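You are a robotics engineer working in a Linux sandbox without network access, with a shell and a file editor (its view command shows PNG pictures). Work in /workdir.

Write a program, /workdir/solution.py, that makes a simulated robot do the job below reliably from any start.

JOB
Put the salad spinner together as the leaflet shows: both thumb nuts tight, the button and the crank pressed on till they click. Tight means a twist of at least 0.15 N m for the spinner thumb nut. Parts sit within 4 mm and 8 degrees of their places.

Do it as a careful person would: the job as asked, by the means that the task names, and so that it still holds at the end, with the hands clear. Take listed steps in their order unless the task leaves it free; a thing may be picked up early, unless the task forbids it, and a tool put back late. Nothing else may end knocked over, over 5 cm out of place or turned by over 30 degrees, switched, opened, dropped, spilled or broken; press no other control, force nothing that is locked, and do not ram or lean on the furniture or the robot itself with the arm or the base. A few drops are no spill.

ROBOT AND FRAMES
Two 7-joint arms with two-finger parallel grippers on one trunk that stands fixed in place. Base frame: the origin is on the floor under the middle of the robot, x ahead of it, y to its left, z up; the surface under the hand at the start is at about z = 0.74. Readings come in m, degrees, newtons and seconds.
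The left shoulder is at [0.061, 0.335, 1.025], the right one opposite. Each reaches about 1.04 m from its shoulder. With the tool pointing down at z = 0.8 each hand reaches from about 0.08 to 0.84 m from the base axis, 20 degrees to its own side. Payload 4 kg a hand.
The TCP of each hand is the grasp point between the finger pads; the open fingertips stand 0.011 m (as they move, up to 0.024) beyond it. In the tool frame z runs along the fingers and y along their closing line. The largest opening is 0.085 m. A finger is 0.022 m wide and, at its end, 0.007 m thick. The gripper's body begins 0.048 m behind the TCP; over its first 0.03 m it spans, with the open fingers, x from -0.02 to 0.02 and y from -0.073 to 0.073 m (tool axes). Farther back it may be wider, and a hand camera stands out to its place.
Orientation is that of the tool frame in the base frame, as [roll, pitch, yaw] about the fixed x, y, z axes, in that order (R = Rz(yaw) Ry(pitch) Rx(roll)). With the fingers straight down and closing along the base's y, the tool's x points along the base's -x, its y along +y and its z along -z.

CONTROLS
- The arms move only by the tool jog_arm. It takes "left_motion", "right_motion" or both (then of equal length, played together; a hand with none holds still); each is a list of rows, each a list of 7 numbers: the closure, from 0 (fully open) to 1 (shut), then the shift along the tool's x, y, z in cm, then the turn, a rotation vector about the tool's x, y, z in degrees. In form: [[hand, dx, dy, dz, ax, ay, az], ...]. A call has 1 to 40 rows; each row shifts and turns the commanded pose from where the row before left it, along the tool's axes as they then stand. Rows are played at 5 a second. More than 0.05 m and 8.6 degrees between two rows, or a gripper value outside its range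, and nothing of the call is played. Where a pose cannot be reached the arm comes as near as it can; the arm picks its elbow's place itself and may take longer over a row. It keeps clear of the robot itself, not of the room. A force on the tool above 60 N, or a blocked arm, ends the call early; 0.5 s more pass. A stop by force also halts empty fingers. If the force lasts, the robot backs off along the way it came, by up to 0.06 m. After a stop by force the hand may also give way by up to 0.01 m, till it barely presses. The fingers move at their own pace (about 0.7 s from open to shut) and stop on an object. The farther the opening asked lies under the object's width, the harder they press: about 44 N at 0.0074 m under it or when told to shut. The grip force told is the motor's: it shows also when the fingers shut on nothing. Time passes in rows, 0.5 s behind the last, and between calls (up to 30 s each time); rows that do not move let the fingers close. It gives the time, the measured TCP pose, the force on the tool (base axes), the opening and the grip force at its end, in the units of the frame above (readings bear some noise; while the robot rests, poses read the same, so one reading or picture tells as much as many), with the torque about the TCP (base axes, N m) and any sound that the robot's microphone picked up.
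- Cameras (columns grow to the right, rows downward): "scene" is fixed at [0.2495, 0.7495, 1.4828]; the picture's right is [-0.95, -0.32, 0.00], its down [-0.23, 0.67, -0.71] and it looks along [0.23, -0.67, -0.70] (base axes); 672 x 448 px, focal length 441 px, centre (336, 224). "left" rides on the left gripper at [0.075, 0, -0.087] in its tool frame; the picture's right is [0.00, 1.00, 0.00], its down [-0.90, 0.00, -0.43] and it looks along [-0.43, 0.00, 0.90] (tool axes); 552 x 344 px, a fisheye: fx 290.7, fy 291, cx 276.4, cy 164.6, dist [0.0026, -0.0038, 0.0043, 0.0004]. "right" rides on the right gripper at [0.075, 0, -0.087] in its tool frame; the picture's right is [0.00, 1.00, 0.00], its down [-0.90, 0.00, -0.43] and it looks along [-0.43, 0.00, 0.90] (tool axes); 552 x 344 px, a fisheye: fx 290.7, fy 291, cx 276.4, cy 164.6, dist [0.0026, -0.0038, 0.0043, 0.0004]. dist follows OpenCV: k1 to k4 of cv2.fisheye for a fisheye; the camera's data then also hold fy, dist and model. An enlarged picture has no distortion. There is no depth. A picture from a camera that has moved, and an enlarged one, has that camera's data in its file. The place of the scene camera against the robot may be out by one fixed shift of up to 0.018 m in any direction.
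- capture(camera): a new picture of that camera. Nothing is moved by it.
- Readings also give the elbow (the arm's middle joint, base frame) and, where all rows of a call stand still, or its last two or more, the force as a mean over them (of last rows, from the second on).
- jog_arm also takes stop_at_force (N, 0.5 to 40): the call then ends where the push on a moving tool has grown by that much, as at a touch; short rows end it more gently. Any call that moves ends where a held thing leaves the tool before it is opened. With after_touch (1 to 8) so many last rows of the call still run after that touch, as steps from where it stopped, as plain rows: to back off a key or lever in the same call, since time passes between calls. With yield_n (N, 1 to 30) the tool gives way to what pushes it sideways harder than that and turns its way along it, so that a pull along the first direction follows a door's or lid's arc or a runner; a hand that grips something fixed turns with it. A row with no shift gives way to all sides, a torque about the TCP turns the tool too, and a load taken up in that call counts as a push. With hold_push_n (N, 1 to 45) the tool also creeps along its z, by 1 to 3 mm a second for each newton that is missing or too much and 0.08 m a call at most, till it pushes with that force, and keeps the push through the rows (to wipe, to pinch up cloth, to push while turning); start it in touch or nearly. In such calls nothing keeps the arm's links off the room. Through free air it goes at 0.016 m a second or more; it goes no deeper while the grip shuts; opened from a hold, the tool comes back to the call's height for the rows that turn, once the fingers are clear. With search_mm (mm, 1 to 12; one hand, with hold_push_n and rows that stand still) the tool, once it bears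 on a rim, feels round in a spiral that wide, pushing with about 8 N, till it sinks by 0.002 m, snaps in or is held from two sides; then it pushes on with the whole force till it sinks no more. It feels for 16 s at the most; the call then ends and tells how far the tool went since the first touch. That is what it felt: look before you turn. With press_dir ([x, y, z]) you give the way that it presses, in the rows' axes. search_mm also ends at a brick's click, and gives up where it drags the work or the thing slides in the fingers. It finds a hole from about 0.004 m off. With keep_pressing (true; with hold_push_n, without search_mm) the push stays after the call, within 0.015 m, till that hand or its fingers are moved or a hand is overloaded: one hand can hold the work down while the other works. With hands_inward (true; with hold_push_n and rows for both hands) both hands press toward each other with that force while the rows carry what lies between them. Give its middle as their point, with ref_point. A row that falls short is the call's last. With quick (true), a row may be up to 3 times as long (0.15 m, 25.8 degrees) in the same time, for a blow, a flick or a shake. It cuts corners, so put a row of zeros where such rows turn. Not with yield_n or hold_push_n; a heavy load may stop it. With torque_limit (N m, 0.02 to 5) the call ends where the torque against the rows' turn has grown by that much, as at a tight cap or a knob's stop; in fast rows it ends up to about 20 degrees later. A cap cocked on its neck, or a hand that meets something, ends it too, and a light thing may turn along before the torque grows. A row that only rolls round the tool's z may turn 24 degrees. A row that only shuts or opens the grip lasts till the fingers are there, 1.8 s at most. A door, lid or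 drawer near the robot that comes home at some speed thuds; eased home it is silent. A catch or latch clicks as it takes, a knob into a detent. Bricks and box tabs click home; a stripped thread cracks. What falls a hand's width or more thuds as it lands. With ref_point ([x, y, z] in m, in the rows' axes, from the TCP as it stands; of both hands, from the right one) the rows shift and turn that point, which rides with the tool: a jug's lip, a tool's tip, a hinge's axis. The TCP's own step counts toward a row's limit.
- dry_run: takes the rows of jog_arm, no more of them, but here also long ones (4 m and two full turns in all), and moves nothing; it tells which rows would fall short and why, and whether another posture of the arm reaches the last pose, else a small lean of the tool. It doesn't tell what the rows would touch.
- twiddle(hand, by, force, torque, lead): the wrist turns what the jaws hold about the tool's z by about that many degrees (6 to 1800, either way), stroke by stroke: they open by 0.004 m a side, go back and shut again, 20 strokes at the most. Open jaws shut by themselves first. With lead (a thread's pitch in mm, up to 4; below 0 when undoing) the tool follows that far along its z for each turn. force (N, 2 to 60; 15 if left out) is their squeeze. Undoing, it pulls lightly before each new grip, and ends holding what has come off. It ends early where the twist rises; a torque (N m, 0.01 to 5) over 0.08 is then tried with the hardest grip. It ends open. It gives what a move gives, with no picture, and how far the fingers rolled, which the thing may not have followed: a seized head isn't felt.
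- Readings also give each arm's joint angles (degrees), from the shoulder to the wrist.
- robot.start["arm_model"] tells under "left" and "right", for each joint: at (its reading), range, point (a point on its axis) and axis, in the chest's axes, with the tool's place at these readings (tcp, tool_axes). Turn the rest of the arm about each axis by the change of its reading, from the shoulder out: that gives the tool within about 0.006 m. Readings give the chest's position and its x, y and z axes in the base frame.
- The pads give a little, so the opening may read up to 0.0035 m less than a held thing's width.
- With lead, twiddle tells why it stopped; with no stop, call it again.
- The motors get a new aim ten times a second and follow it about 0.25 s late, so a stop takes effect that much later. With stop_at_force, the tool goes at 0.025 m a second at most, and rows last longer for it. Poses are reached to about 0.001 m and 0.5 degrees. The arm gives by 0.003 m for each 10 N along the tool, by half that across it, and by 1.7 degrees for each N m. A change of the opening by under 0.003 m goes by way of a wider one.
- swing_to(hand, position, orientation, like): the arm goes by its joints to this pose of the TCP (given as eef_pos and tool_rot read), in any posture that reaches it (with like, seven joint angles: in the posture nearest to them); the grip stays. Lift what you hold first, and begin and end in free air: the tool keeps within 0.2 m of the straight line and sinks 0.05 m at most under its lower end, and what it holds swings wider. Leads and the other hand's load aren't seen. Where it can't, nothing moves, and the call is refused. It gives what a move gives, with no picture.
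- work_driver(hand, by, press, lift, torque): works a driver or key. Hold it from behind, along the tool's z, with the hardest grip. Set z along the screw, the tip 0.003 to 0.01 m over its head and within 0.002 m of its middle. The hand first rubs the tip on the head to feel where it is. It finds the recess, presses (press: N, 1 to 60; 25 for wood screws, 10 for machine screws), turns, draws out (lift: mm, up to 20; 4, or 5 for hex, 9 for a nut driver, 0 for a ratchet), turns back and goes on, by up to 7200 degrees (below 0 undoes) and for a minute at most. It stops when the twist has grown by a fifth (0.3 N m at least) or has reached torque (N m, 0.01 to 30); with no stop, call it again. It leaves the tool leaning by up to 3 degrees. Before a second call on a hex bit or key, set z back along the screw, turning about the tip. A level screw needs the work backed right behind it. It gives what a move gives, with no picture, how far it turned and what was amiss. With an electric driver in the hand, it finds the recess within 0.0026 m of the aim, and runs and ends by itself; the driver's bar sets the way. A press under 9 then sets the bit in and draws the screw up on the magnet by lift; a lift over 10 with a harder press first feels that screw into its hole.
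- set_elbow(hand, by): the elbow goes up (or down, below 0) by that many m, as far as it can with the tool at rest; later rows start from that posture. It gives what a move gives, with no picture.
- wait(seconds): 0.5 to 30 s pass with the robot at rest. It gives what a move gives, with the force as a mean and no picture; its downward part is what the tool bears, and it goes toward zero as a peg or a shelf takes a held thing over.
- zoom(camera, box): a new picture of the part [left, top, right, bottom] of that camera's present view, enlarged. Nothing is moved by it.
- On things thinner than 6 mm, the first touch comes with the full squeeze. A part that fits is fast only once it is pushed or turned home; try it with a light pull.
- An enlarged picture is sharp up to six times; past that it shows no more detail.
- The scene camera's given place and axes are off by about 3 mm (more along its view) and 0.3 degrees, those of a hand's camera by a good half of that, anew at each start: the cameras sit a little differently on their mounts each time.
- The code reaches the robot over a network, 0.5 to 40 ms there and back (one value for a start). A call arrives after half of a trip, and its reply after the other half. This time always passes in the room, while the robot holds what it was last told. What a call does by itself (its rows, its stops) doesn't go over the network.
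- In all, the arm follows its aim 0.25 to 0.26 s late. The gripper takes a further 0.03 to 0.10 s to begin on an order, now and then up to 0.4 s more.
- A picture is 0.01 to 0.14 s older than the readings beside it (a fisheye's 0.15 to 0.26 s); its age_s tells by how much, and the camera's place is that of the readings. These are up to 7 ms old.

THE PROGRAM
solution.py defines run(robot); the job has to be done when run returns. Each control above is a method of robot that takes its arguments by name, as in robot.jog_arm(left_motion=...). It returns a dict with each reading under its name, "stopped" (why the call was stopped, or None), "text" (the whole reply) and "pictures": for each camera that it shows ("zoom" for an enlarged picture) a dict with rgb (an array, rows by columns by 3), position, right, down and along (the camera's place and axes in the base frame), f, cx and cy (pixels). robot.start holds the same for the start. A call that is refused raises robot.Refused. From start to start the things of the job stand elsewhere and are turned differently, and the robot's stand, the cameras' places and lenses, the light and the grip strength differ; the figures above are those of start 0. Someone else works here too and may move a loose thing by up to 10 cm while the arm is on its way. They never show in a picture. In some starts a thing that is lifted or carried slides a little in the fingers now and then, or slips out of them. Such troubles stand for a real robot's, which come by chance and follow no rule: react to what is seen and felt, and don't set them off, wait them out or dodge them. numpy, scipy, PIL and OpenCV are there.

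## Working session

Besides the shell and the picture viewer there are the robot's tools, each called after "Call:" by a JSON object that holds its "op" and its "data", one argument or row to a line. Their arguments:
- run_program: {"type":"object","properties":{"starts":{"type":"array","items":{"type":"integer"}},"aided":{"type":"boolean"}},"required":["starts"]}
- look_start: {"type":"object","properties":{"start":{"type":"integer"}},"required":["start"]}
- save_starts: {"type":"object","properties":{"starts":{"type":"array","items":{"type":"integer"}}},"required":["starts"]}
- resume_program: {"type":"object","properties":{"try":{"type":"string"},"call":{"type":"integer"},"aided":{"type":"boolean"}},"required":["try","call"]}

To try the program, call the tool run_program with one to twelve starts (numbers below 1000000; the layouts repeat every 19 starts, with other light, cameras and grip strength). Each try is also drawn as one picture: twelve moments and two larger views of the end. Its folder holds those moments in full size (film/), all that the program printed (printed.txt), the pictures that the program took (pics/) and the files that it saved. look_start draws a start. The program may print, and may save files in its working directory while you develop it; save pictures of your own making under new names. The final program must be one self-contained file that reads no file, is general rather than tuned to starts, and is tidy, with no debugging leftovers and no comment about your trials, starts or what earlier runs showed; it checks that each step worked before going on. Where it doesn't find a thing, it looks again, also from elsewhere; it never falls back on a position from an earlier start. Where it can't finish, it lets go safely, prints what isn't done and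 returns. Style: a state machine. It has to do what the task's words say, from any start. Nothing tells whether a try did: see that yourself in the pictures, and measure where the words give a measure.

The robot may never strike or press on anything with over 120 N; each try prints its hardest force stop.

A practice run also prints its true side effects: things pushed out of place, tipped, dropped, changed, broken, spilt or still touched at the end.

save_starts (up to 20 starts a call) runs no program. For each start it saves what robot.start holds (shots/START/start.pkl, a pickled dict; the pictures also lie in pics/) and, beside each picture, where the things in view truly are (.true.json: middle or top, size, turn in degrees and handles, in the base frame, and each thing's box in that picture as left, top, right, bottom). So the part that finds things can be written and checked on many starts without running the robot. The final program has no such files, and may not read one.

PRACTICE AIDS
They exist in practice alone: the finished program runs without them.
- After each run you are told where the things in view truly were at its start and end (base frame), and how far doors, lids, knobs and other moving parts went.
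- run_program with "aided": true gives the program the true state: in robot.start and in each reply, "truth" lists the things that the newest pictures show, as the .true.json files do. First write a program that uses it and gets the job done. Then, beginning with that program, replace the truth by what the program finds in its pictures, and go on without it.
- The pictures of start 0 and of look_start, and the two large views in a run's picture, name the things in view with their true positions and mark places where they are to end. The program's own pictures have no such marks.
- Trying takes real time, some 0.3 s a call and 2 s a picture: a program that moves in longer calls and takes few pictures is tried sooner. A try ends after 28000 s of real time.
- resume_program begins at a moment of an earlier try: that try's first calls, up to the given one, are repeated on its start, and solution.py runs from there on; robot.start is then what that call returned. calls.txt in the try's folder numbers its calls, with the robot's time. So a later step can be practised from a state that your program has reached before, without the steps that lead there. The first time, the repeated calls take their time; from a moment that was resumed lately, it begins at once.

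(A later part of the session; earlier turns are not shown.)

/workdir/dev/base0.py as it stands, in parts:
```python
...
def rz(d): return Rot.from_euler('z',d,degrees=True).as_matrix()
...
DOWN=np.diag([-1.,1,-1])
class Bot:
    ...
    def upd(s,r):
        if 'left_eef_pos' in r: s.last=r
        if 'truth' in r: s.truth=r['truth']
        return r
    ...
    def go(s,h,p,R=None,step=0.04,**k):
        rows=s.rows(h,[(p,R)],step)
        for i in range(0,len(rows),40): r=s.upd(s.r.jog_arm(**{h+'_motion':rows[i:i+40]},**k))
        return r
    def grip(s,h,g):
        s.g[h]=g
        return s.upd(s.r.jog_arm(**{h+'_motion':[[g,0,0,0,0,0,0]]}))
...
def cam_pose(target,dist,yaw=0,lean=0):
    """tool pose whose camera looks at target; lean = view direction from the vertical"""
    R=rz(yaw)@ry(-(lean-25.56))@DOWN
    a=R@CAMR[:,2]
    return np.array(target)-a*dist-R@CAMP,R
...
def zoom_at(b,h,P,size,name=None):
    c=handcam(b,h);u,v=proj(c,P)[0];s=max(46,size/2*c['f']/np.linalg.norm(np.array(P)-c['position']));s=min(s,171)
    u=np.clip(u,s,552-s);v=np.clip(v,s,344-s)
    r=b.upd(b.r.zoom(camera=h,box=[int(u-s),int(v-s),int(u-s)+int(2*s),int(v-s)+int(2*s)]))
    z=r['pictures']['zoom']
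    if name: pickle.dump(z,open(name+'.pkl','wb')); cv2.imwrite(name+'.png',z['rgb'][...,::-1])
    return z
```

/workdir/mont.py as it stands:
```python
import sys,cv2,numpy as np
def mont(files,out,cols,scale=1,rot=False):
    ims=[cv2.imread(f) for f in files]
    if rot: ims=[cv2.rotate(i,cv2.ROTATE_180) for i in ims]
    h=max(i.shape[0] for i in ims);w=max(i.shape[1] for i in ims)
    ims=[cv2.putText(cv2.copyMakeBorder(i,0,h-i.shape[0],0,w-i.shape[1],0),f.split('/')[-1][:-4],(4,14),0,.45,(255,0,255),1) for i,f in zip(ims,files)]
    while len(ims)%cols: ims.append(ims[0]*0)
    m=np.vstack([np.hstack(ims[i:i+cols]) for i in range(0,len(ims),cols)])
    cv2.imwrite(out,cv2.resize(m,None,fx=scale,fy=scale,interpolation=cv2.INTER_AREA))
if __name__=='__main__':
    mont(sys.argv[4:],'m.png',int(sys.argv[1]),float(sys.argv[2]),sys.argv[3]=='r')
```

View /workdir/m1.png

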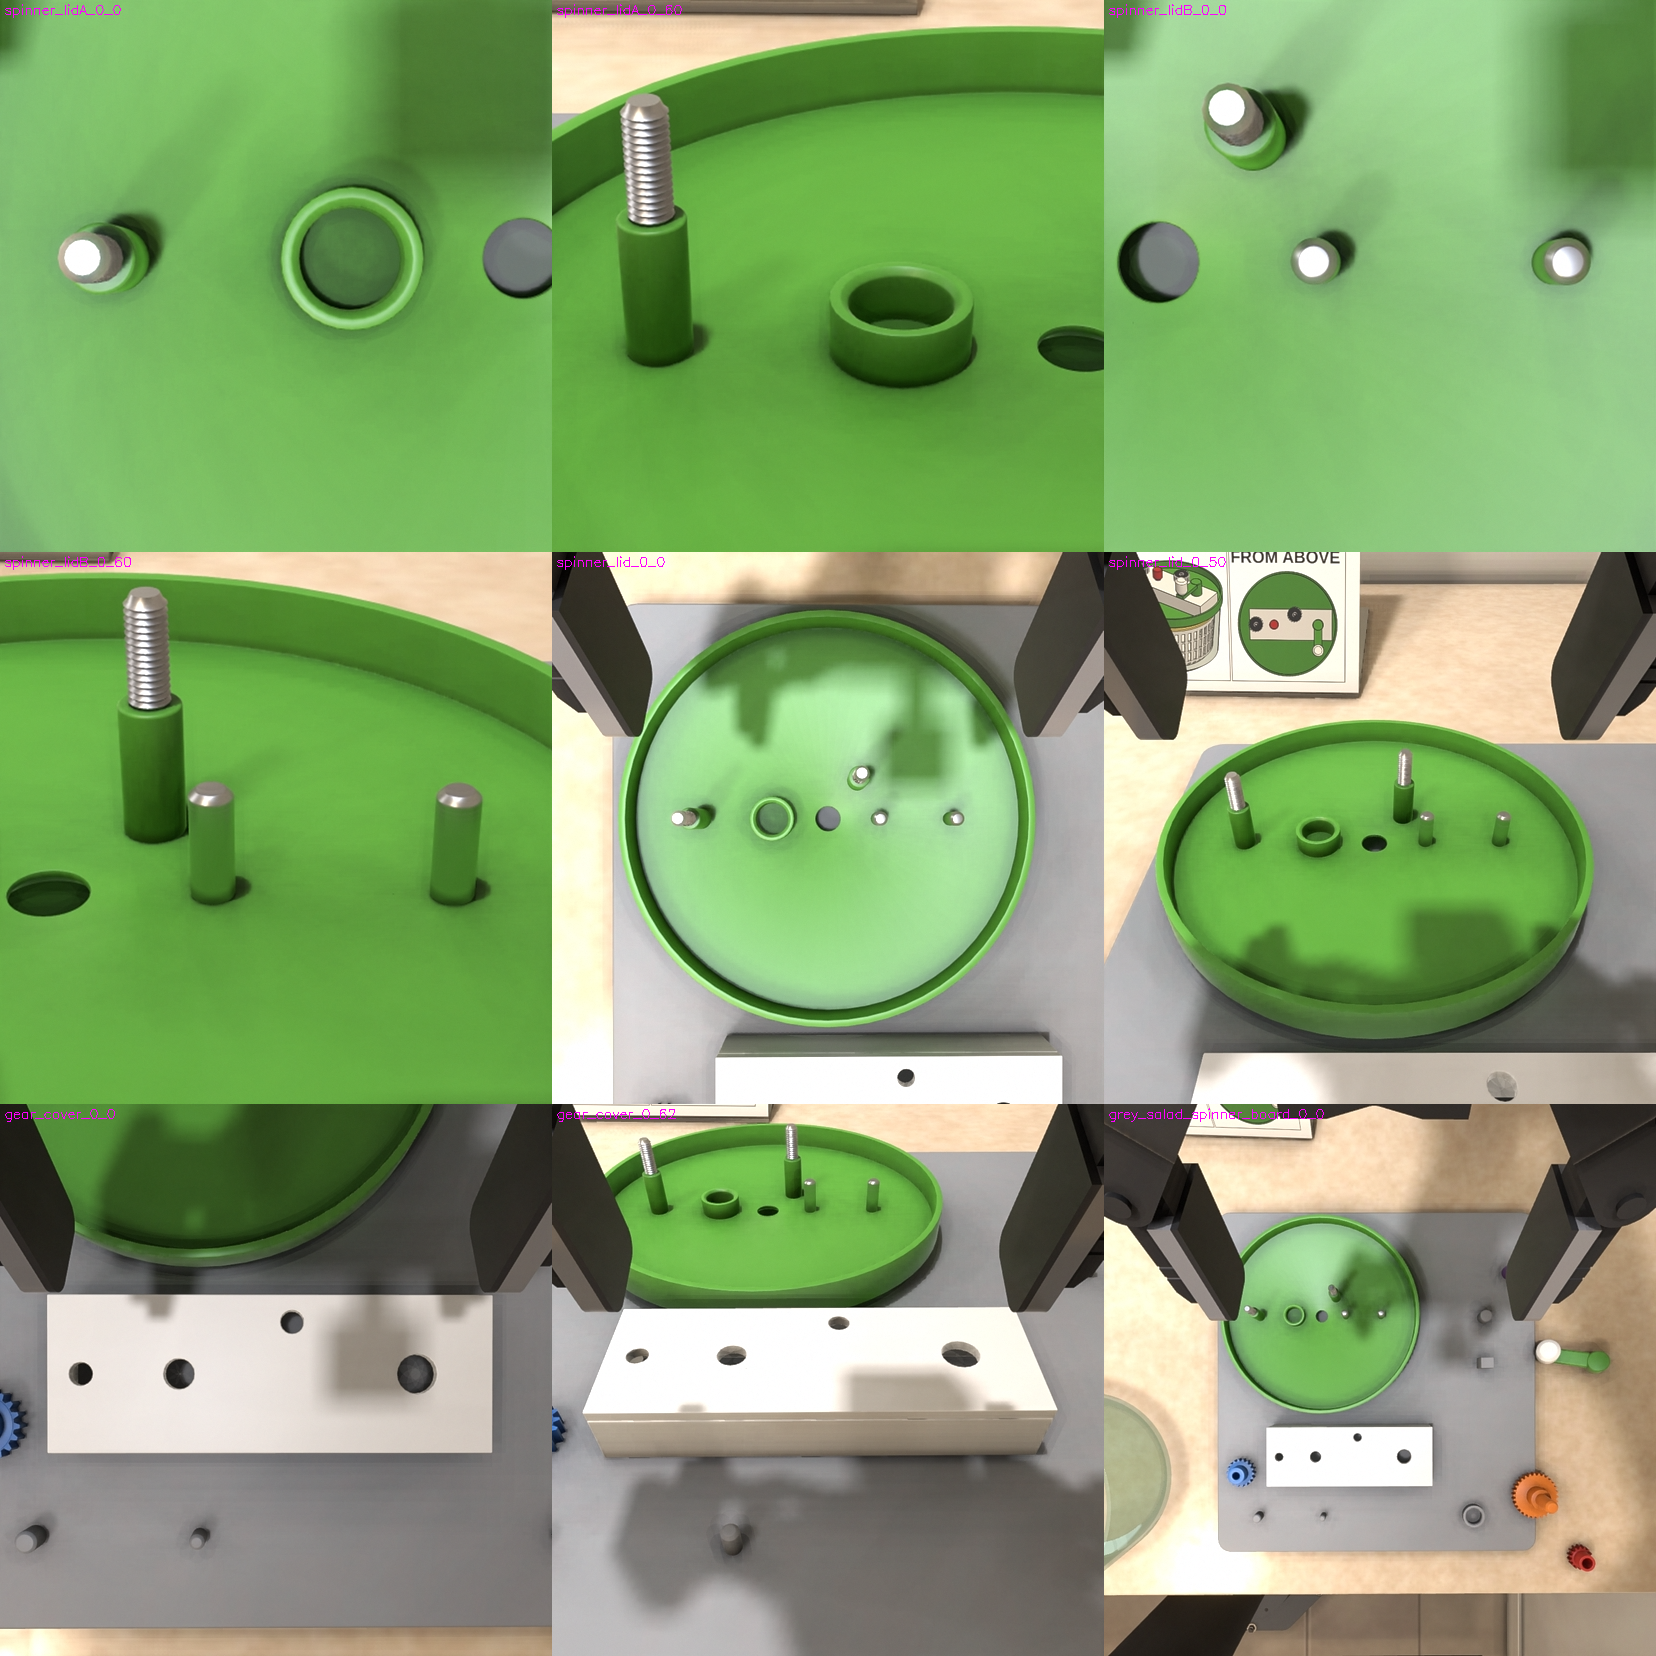

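View /workdir/m2.png

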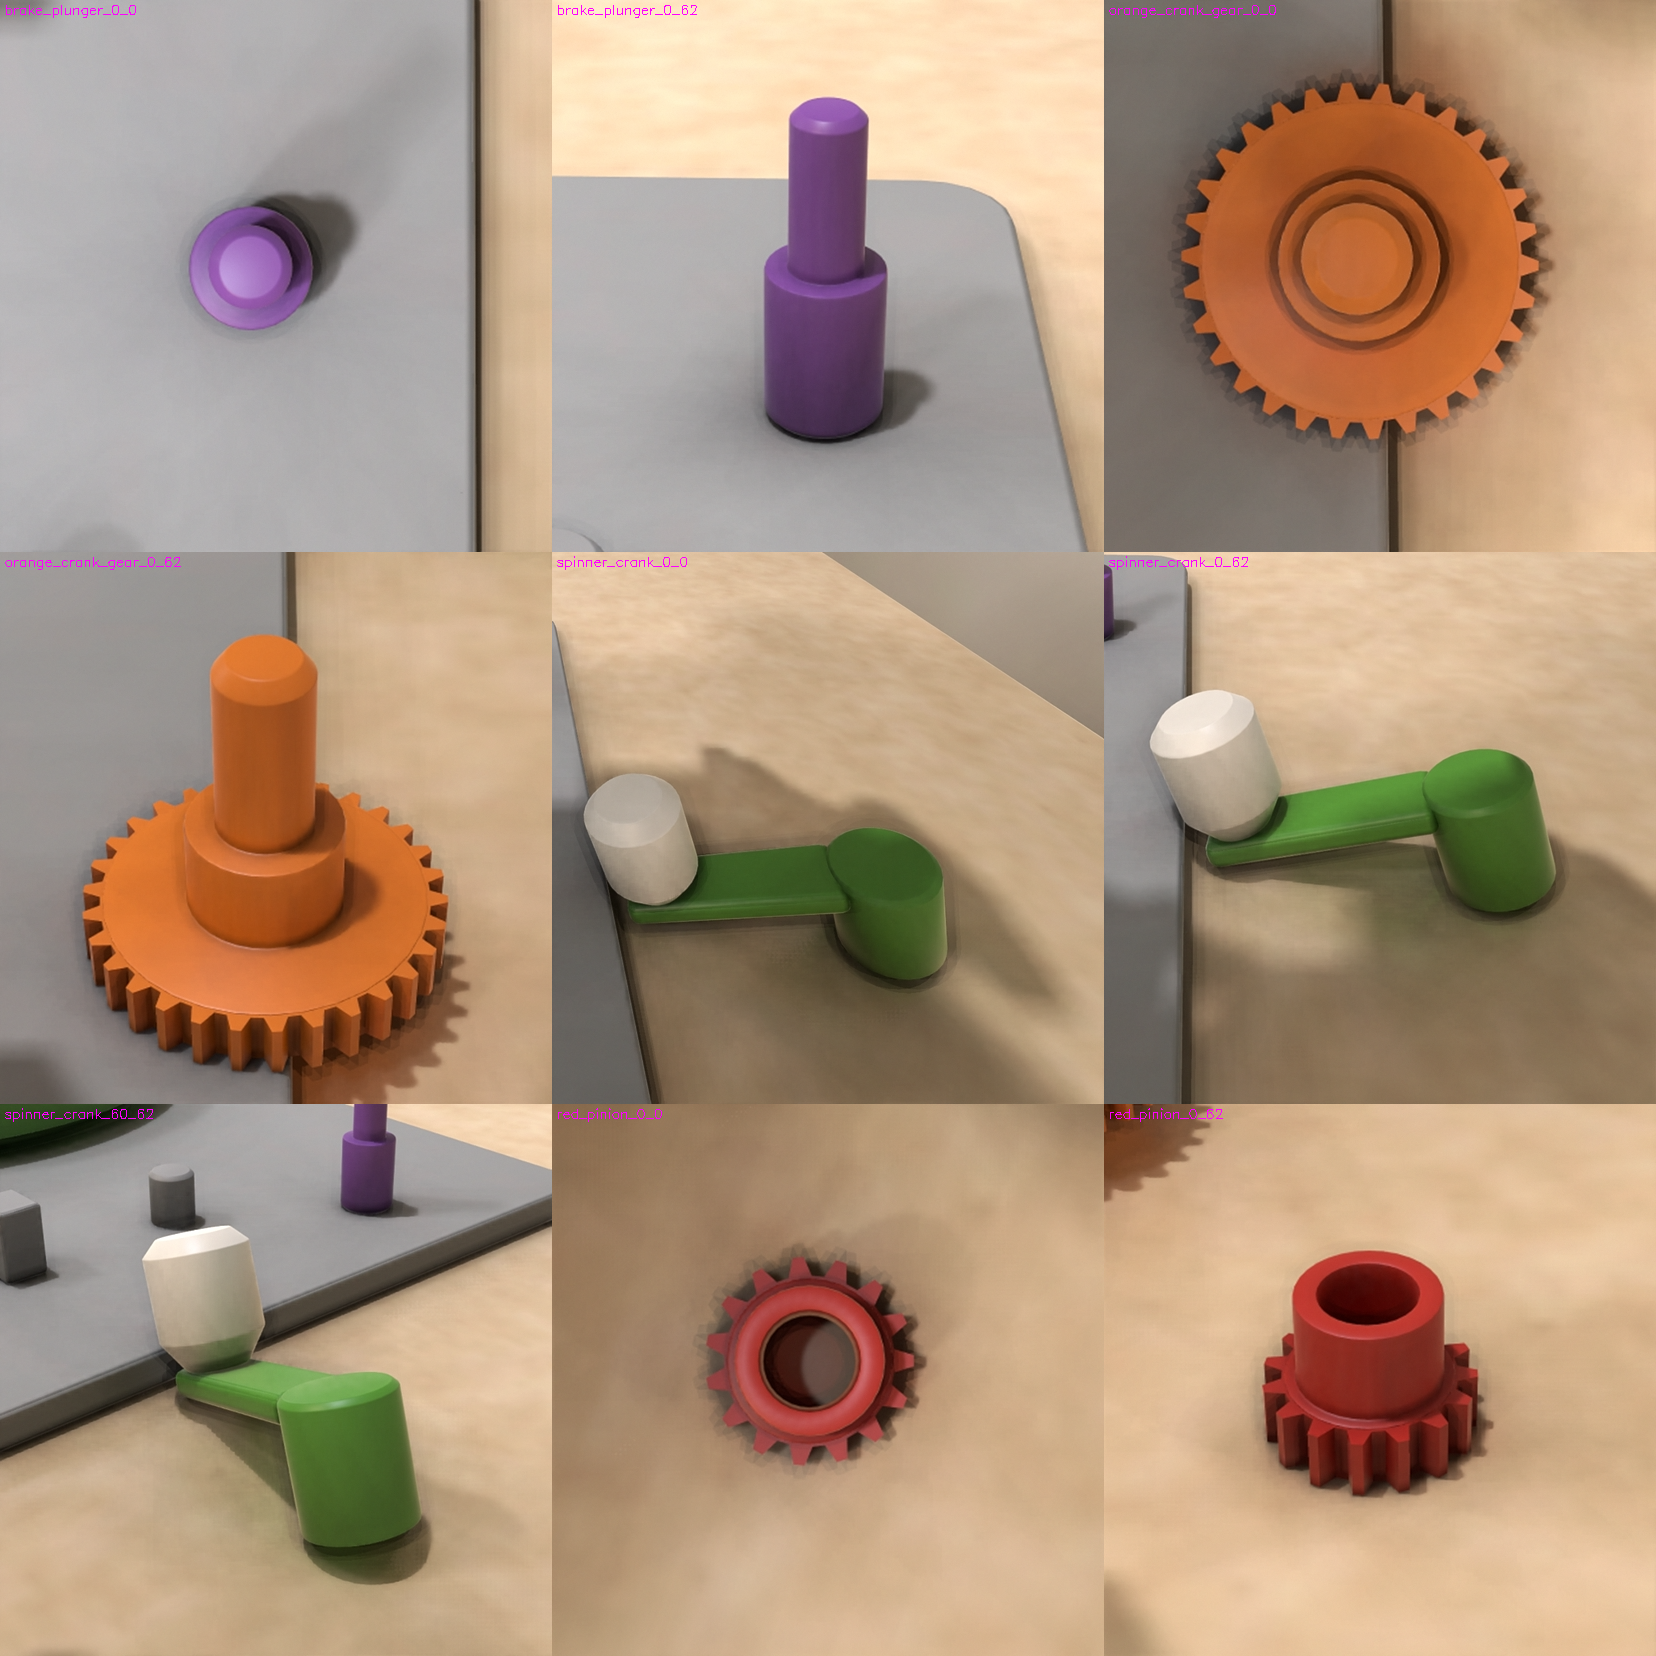

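View /workdir/runs/004_start0/film.png

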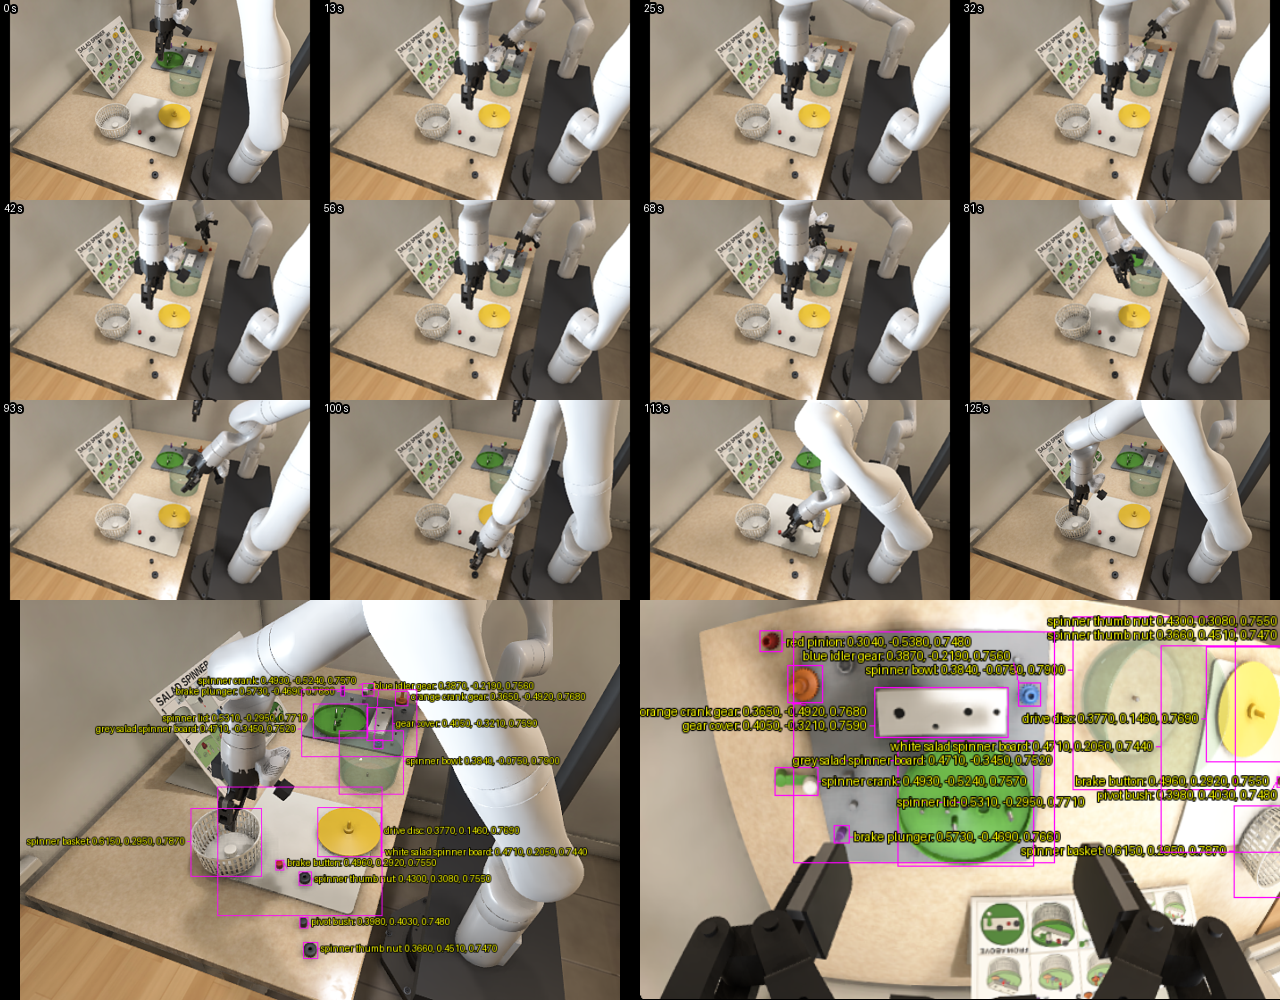

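```bash
cd /workdir; R=runs/004_start0; python3 mont.py 3 1 r $R/spinner_bowl*.png $R/spinner_basket*.png $R/blue*.png; cp m.png m1.png;  python3 mont.py 3 1 r $R/drive_disc_0_62.png $R/drive_discc*.png $R/pivot*.png $R/spinner_thumb*.png $R/brake_button*.png ; cp m.png m2.png
```

```text
(no output)
```

View /workdir/m1.png

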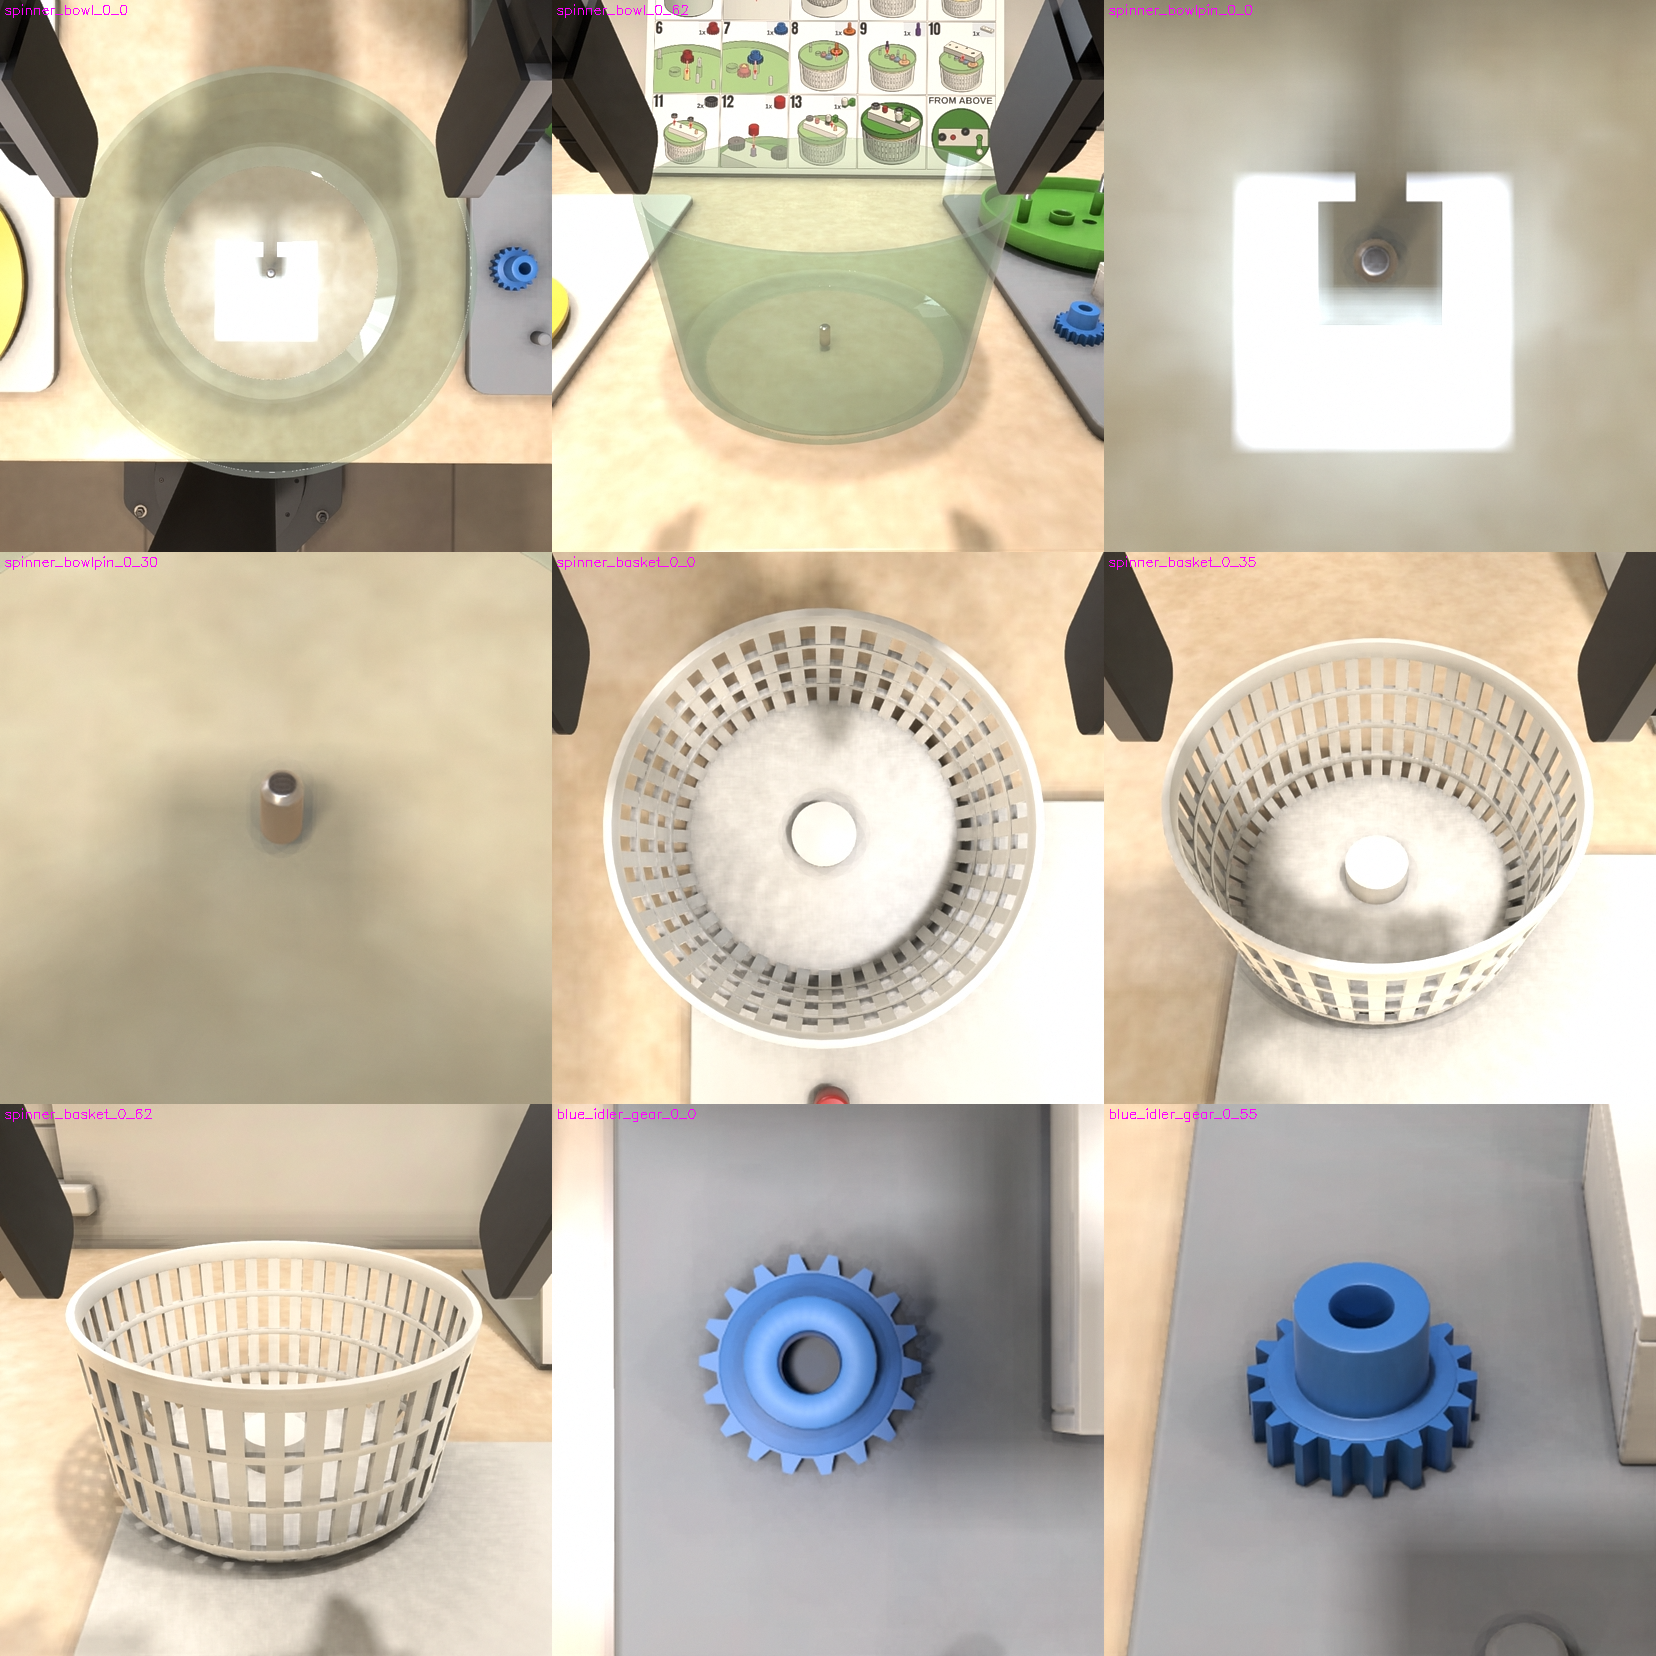

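View /workdir/m2.png

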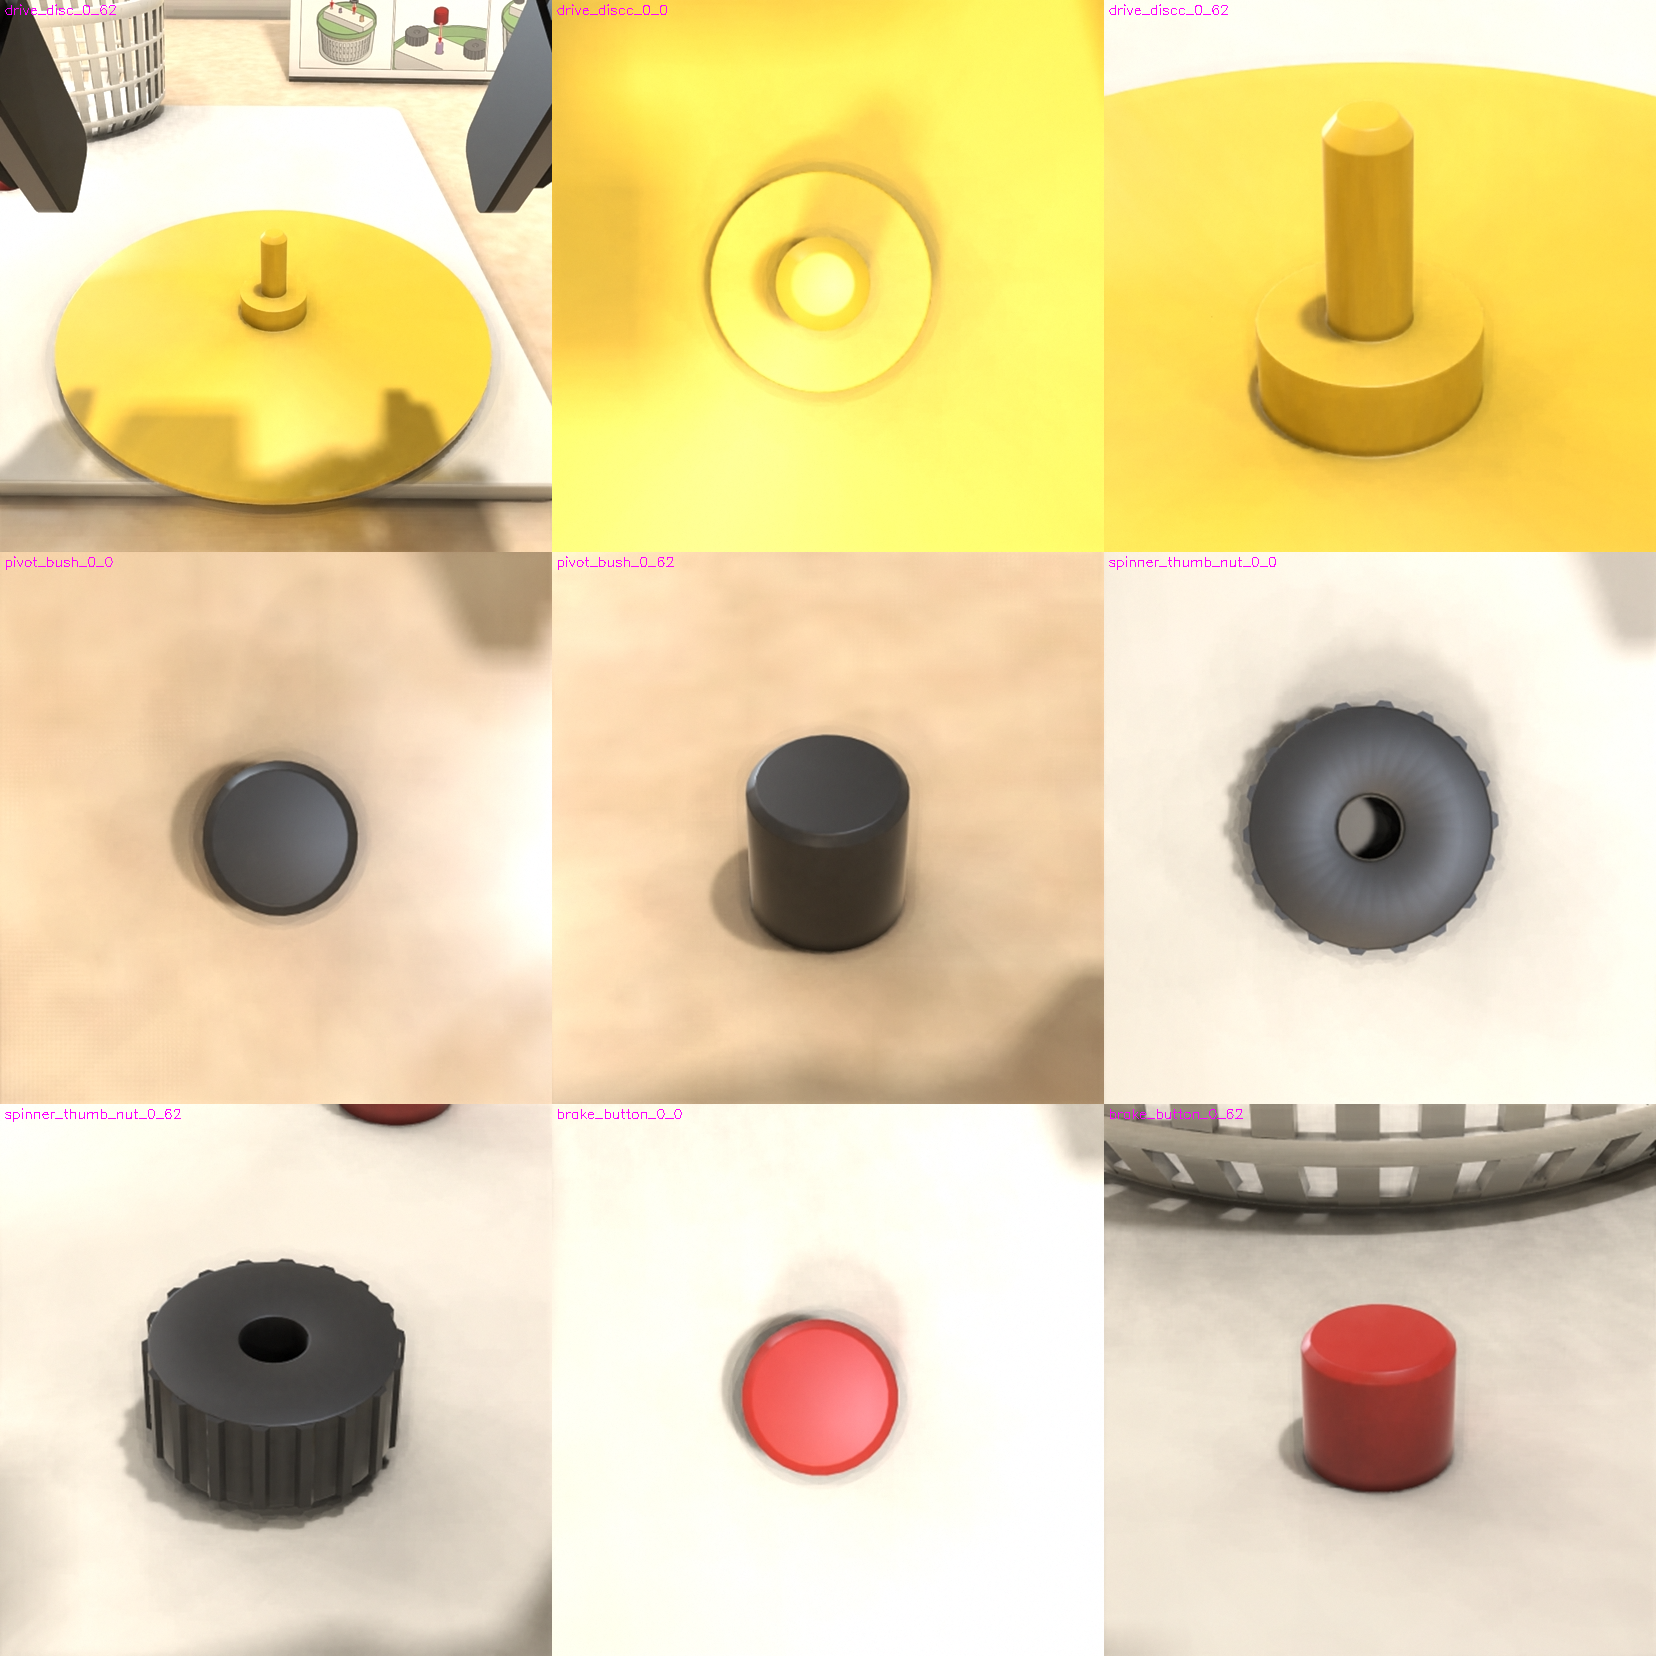

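```bash
cd /workdir; cat > dev/t3.py <<'EOF'
import os
def run(robot):
    b=Bot(robot); t0=time.time(); print(os.getcwd(),os.path.exists('/workdir/dev'),t0)
    T={t['name']:t for t in b.truth}
    w=np.array(T['white salad spinner board']['centre'])
    x,y=.52,.19
    b.go('left',[x,y,.80],DOWN)
    def P(r,h='left'): return r['time'],r[h+'_eef_pos'],r[h+'_tool_rot'],r[h+'_force'],r[h+'_finger_gap'],r[h+'_gripper_force'],r['stopped']
    print(P(b.last)); print(P(b.upd(robot.wait(seconds=.5))));print(P(b.upd(robot.wait(seconds=.5))))
    for g in (0,.3,.5,.7,.85,1):
        print('g',g,P(b.grip('left',g)))
        b.go('left',[x,y,.778],DOWN)
        r=b.go('left',[x,y,.75],DOWN,step=.001,stop_at_force=3); print(P(r)); 
        print(P(b.upd(robot.wait(seconds=.5))))
        b.go('left',[x,y,.80],DOWN)
    print(r['text'])
    for g in (.9,.8,.75,.6,.4,.2,.1): print(g,P(b.grip('left',g)))
    b.go('left',[x,y,.95],DOWN)
    b.go('right',[.5,-.25,.95],DOWN)
    # look at the left gripper from the side
    b.go('left',[.5,.1,.95],rz(90)@DOWN)
    p,R=cam_pose([.5,.1,1.0],.35,90,75); b.go('right',p,R); print(P(b.last,'right'),b.last['right_elbow'])
    for g in (0,.6,1):
        b.grip('left',g); b.upd(robot.wait(seconds=.5)); zoom_at(b,'right',[.5,.1,1.0],.25,f'grip_{g}')
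    b.go('left',[.5,.1,.95],rz(0)@DOWN);b.upd(robot.wait(seconds=.5))
    zoom_at(b,'right',[.47,.1,1.05],.35,f'gripside')
    zoom_at(b,'left',[.5,.1,.93],.04,f'tips')
    print(time.time()-t0)
EOF
cat dev/base0.py dev/t3.py > solution.py
```

```text
(no output)
```

Call:
{"op": "run_program", "data": {
  "starts": [0,19],
  "aided": true
}}

```text
start 0: the program ran to its end; ended at 69 s after 57 calls; force stops 0; side effects: none; picture: runs/005_start0/film.png
truly, at the start (base frame, m): spinner bowl middle [0.384, -0.075, 0.79], turned 1.0 degrees; pivot bush middle [0.398, 0.403, 0.748], turned 71.0 degrees; spinner basket middle [0.615, 0.295, 0.787], turned 162.0 degrees; drive disc middle [0.377, 0.146, 0.769], turned 10.0 degrees; spinner lid middle [0.531, -0.295, 0.771], turned -90.0 degrees; red pinion middle [0.304, -0.538, 0.748], turned 22.0 degrees; blue idler gear middle [0.387, -0.219, 0.756], turned 62.0 degrees; orange crank gear middle [0.365, -0.492, 0.768], turned -144.0 degrees; brake plunger middle [0.573, -0.469, 0.766], turned -123.0 degrees; gear cover middle [0.405, -0.321, 0.759], turned -90.0 degrees; spinner thumb nut middle [0.366, 0.451, 0.747], turned 90.0 degrees; spinner thumb nut middle [0.43, 0.308, 0.755], turned -13.0 degrees; brake button middle [0.496, 0.292, 0.755], turned -62.0 degrees; spinner crank middle [0.493, -0.524, 0.757], turned 169.0 degrees; grey salad spinner board middle [0.471, -0.345, 0.752], turned -90.0 degrees; white salad spinner board middle [0.471, 0.205, 0.744], turned -90.0 degrees
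truly, at the end (base frame, m): spinner bowl middle [0.384, -0.075, 0.79], turned 1.0 degrees; pivot bush middle [0.398, 0.403, 0.748], turned 71.0 degrees; spinner basket middle [0.615, 0.295, 0.787], turned 162.0 degrees; drive disc middle [0.377, 0.146, 0.769], turned 10.0 degrees; spinner lid middle [0.531, -0.295, 0.771], turned -90.0 degrees; red pinion middle [0.304, -0.538, 0.748], turned 22.0 degrees; blue idler gear middle [0.387, -0.219, 0.756], turned 62.0 degrees; orange crank gear middle [0.365, -0.492, 0.768], turned -144.0 degrees; brake plunger middle [0.573, -0.469, 0.766], turned -123.0 degrees; gear cover middle [0.405, -0.321, 0.759], turned -90.0 degrees; spinner thumb nut middle [0.366, 0.451, 0.747], turned 90.0 degrees; spinner thumb nut middle [0.43, 0.308, 0.755], turned -13.0 degrees; brake button middle [0.496, 0.292, 0.755], turned -62.0 degrees; spinner crank middle [0.493, -0.524, 0.757], turned 169.0 degrees; white salad spinner board middle [0.471, 0.205, 0.744], turned -90.0 degrees; salad spinner leaflet middle [0.805, -0.077, 0.873], turned -92.0 degrees
.5201, 0.1907, 0.7723], [-179.7, -0.1, -179.9], [0.7, -0.4, 0.9], 0.0126, 0.1, "stopped in row 10 (left hand): the force on the tool changed by as much as was asked; the commanded pose now lies on the row's line, as far along as the tool got")
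(37.0, [0.5202, 0.1907, 0.7723], [-179.7, 0.0, -179.9], [0.3, 0.3, 0.6], 0.0126, 0.1, None)
g 1 (38.6, [0.5198, 0.1906, 0.8006], [179.8, -0.1, -179.9], [-0.2, 0.2, 0.0], 0.0, 31.8, None)
(41.3, [0.52, 0.1893, 0.7718], [179.8, -0.1, -179.9], [0.1, -0.2, 1.0], 0.0, 32.3, "stopped in row 7 (left hand): the force on the tool changed by as much as was asked; the commanded pose now lies on the row's line, as far along as the tool got")
(42.3, [0.5201, 0.1892, 0.7718], [179.8, -0.1, -179.9], [0.3, -0.1, 1.0], 0.0, 32.1, None)
time: 41.3
left_eef_pos: [0.52, 0.1893, 0.7718]
left_tool_rot: [179.8, -0.1, -179.9]
left_force: [0.1, -0.2, 1.0]
left_moment: [0.0, 0.02, 0.0]
left_finger_gap: 0.0
left_gripper_force: 32.3
left_joint angles: [4.3, 45.7, -19.9, 98.2, 22.4, 40.3, 143.8]
left_elbow: [0.3585, 0.3117, 1.3195]
right_eef_pos: [0.4933, -0.2286, 1.0567]
right_tool_rot: [180.0, 0.1, 180.0]
right_force: [-0.1, 0.0, -0.1]
right_moment: [0.02, 0.01, 0.02]
right_finger_gap: 0.0848
right_gripper_force: 0.0
right_joint angles: [-25.8, 32.6, -67.3, 80.2, 29.9, 86.4, 140.1]
right_elbow: [0.2563, -0.4357, 1.3851]
left joints allow a turn about the tool's z of: [60.0, -360.0]
chest position: [-0.0001, 0.0001, 1.0248]
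chest axes: [[1.0, 0.0, 0.0], [0.0, 1.0, 0.0], [0.0, 0.0, 1.0]]
stopped in row 7 (left hand): the force on the tool changed by as much as was asked; the commanded pose now lies on the row's line, as far along as the tool got
0.9 (44.0, [0.5203, 0.1896, 0.7995], [-179.7, 0.1, 179.7], [0.8, 0.2, -0.7], 0.008, 0.1, None)
0.8 (44.9, [0.5203, 0.1896, 0.7995], [-179.7, 0.1, 179.7], [0.8, 0.4, 1.3], 0.0167, 0.0, None)
0.75 (45.6, [0.5203, 0.1896, 0.7995], [-179.7, 0.1, 179.7], [0.5, 0.6, -0.9], 0.0208, 0.0, None)
0.6 (46.5, [0.5203, 0.1896, 0.7995], [-179.7, 0.1, 179.7], [0.3, -0.1, -0.2], 0.0342, 0.1, None)
0.4 (47.6, [0.5203, 0.1896, 0.7995], [-179.7, 0.1, 179.7], [-0.2, 0.0, -0.1], 0.0507, 0.1, None)
0.2 (48.5, [0.5203, 0.1896, 0.7995], [-179.7, 0.1, 179.7], [0.4, -0.2, -0.1], 0.0677, 0.1, None)
0.1 (49.5, [0.5203, 0.1896, 0.7995], [-179.7, 0.1, 179.7], [0.8, -0.3, -0.1], 0.0769, 0.0, None)
(58.4, [0.5002, -0.1389, 1.0737], [173.8, 44.5, -104.3], [-0.6, 0.3, -0.2], 0.0848, 0.1, None) [0.4662, -0.4451, 0.9944]
126.88731932640076

start 19: the program ran to its end; ended at 68 s after 57 calls; force stops 0; side effects: none; picture: runs/005_start19/film.png
truly, at the start (base frame, m): spinner bowl middle [0.384, -0.075, 0.79], turned 1.0 degrees; pivot bush middle [0.398, 0.403, 0.748], turned 71.0 degrees; spinner basket middle [0.615, 0.295, 0.787], turned 162.0 degrees; drive disc middle [0.377, 0.146, 0.769], turned 10.0 degrees; spinner lid middle [0.531, -0.295, 0.771], turned -90.0 degrees; red pinion middle [0.304, -0.538, 0.748], turned 22.0 degrees; blue idler gear middle [0.387, -0.219, 0.756], turned 62.0 degrees; orange crank gear middle [0.365, -0.492, 0.768], turned -144.0 degrees; brake plunger middle [0.573, -0.469, 0.766], turned -123.0 degrees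; gear cover middle [0.405, -0.321, 0.759], turned -90.0 degrees; spinner thumb nut middle [0.366, 0.451, 0.747], turned 90.0 degrees; spinner thumb nut middle [0.43, 0.308, 0.755], turned -13.0 degrees; brake button middle [0.496, 0.292, 0.755], turned -62.0 degrees; spinner crank middle [0.493, -0.524, 0.757], turned 169.0 degrees; white salad spinner board middle [0.471, 0.205, 0.744], turned -90.0 degrees; grey salad spinner board middle [0.471, -0.345, 0.752], turned -90.0 degrees
truly, at the end (base frame, m): spinner bowl middle [0.384, -0.075, 0.79], turned 1.0 degrees; pivot bush middle [0.398, 0.403, 0.748], turned 71.0 degrees; spinner basket middle [0.615, 0.295, 0.787], turned 162.0 degrees; drive disc middle [0.377, 0.146, 0.769], turned 10.0 degrees; spinner lid middle [0.531, -0.295, 0.771], turned -90.0 degrees; red pinion middle [0.304, -0.538, 0.748], turned 22.0 degrees; blue idler gear middle [0.387, -0.219, 0.756], turned 62.0 degrees; orange crank gear middle [0.365, -0.492, 0.768], turned -144.0 degrees; brake plunger middle [0.573, -0.469, 0.766], turned -123.0 degrees; gear cover middle [0.405, -0.321, 0.759], turned -90.0 degrees; spinner thumb nut middle [0.366, 0.451, 0.747], turned 90.0 degrees; spinner thumb nut middle [0.43, 0.308, 0.755], turned -13.0 degrees; brake button middle [0.496, 0.292, 0.755], turned -62.0 degrees; spinner crank middle [0.493, -0.524, 0.757], turned 169.0 degrees; white salad spinner board middle [0.471, 0.205, 0.744], turned -90.0 degrees; salad spinner leaflet middle [0.805, -0.077, 0.873], turned -92.0 degrees
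 0.772], [-179.9, -0.2, -180.0], [0.5, -0.8, 0.2], 0.0126, 0.1, "stopped in row 7 (left hand): the force on the tool changed by as much as was asked; the commanded pose now lies on the row's line, as far along as the tool got")
(35.4, [0.52, 0.1901, 0.772], [-179.9, -0.2, -180.0], [0.3, 0.2, -1.2], 0.0126, 0.0, None)
g 1 (37.1, [0.5202, 0.1901, 0.8003], [-179.9, -0.1, -180.0], [0.4, -0.2, 0.1], 0.0001, 24.1, None)
(40.0, [0.5205, 0.1901, 0.7719], [-179.9, -0.1, -180.0], [-0.8, -0.1, -0.2], 0.0001, 24.1, "stopped in row 8 (left hand): the force on the tool changed by as much as was asked; the commanded pose now lies on the row's line, as far along as the tool got")
(41.0, [0.5206, 0.19, 0.7719], [-179.9, -0.1, -180.0], [0.4, -0.7, 0.7], 0.0001, 24.1, None)
time: 40.0
left_eef_pos: [0.5205, 0.1901, 0.7719]
left_tool_rot: [-179.9, -0.1, -180.0]
left_force: [-0.8, -0.1, -0.2]
left_moment: [-0.01, -0.02, -0.01]
left_finger_gap: 0.0001
left_gripper_force: 24.1
left_joint angles: [3.7, 45.8, -20.5, 98.3, 22.7, 40.2, 143.9]
left_elbow: [0.3591, 0.3149, 1.32]
right_eef_pos: [0.48, -0.2552, 1.0754]
right_tool_rot: [-180.0, 0.0, -180.0]
right_force: [0.5, 0.1, -0.7]
right_moment: [0.0, -0.04, -0.03]
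right_finger_gap: 0.0851
right_gripper_force: 0.1
right_joint angles: [-33.5, 34.1, -77.6, 80.7, 33.2, 90.8, 138.9]
right_elbow: [0.2493, -0.465, 1.3789]
left joints allow a turn about the tool's z of: [60.0, -360.0]
chest position: [-0.0001, 0.0001, 1.025]
chest axes: [[1.0, 0.0, 0.0], [0.0, 1.0, 0.0], [0.0, 0.0, 1.0]]
stopped in row 8 (left hand): the force on the tool changed by as much as was asked; the commanded pose now lies on the row's line, as far along as the tool got
0.9 (42.6, [0.5195, 0.1904, 0.7997], [179.8, 0.3, -180.0], [0.0, 0.2, 0.2], 0.008, 0.1, None)
0.8 (43.6, [0.5196, 0.1904, 0.7998], [179.8, 0.3, -180.0], [0.3, -0.8, -0.7], 0.017, 0.1, None)
0.75 (44.5, [0.5196, 0.1904, 0.7998], [179.8, 0.3, -180.0], [0.1, -0.2, -0.4], 0.021, 0.0, None)
0.6 (45.4, [0.5196, 0.1904, 0.7999], [179.8, 0.3, -180.0], [-0.1, 0.2, -0.1], 0.0339, 0.1, None)
0.4 (46.3, [0.5196, 0.1904, 0.7998], [179.8, 0.3, -180.0], [0.1, -0.3, 0.2], 0.0508, 0.1, None)
0.2 (47.2, [0.5196, 0.1904, 0.7998], [179.8, 0.3, -180.0], [0.1, -0.1, 0.4], 0.0681, 0.0, None)
0.1 (48.2, [0.5196, 0.1904, 0.7998], [179.8, 0.3, -180.0], [0.9, 0.6, 0.2], 0.077, 0.1, None)
(57.5, [0.4986, -0.1378, 1.0755], [174.5, 44.5, -103.9], [-0.2, 1.0, 0.1], 0.0851, 0.1, None) [0.4658, -0.4451, 0.9948]
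124.37404870986938
```

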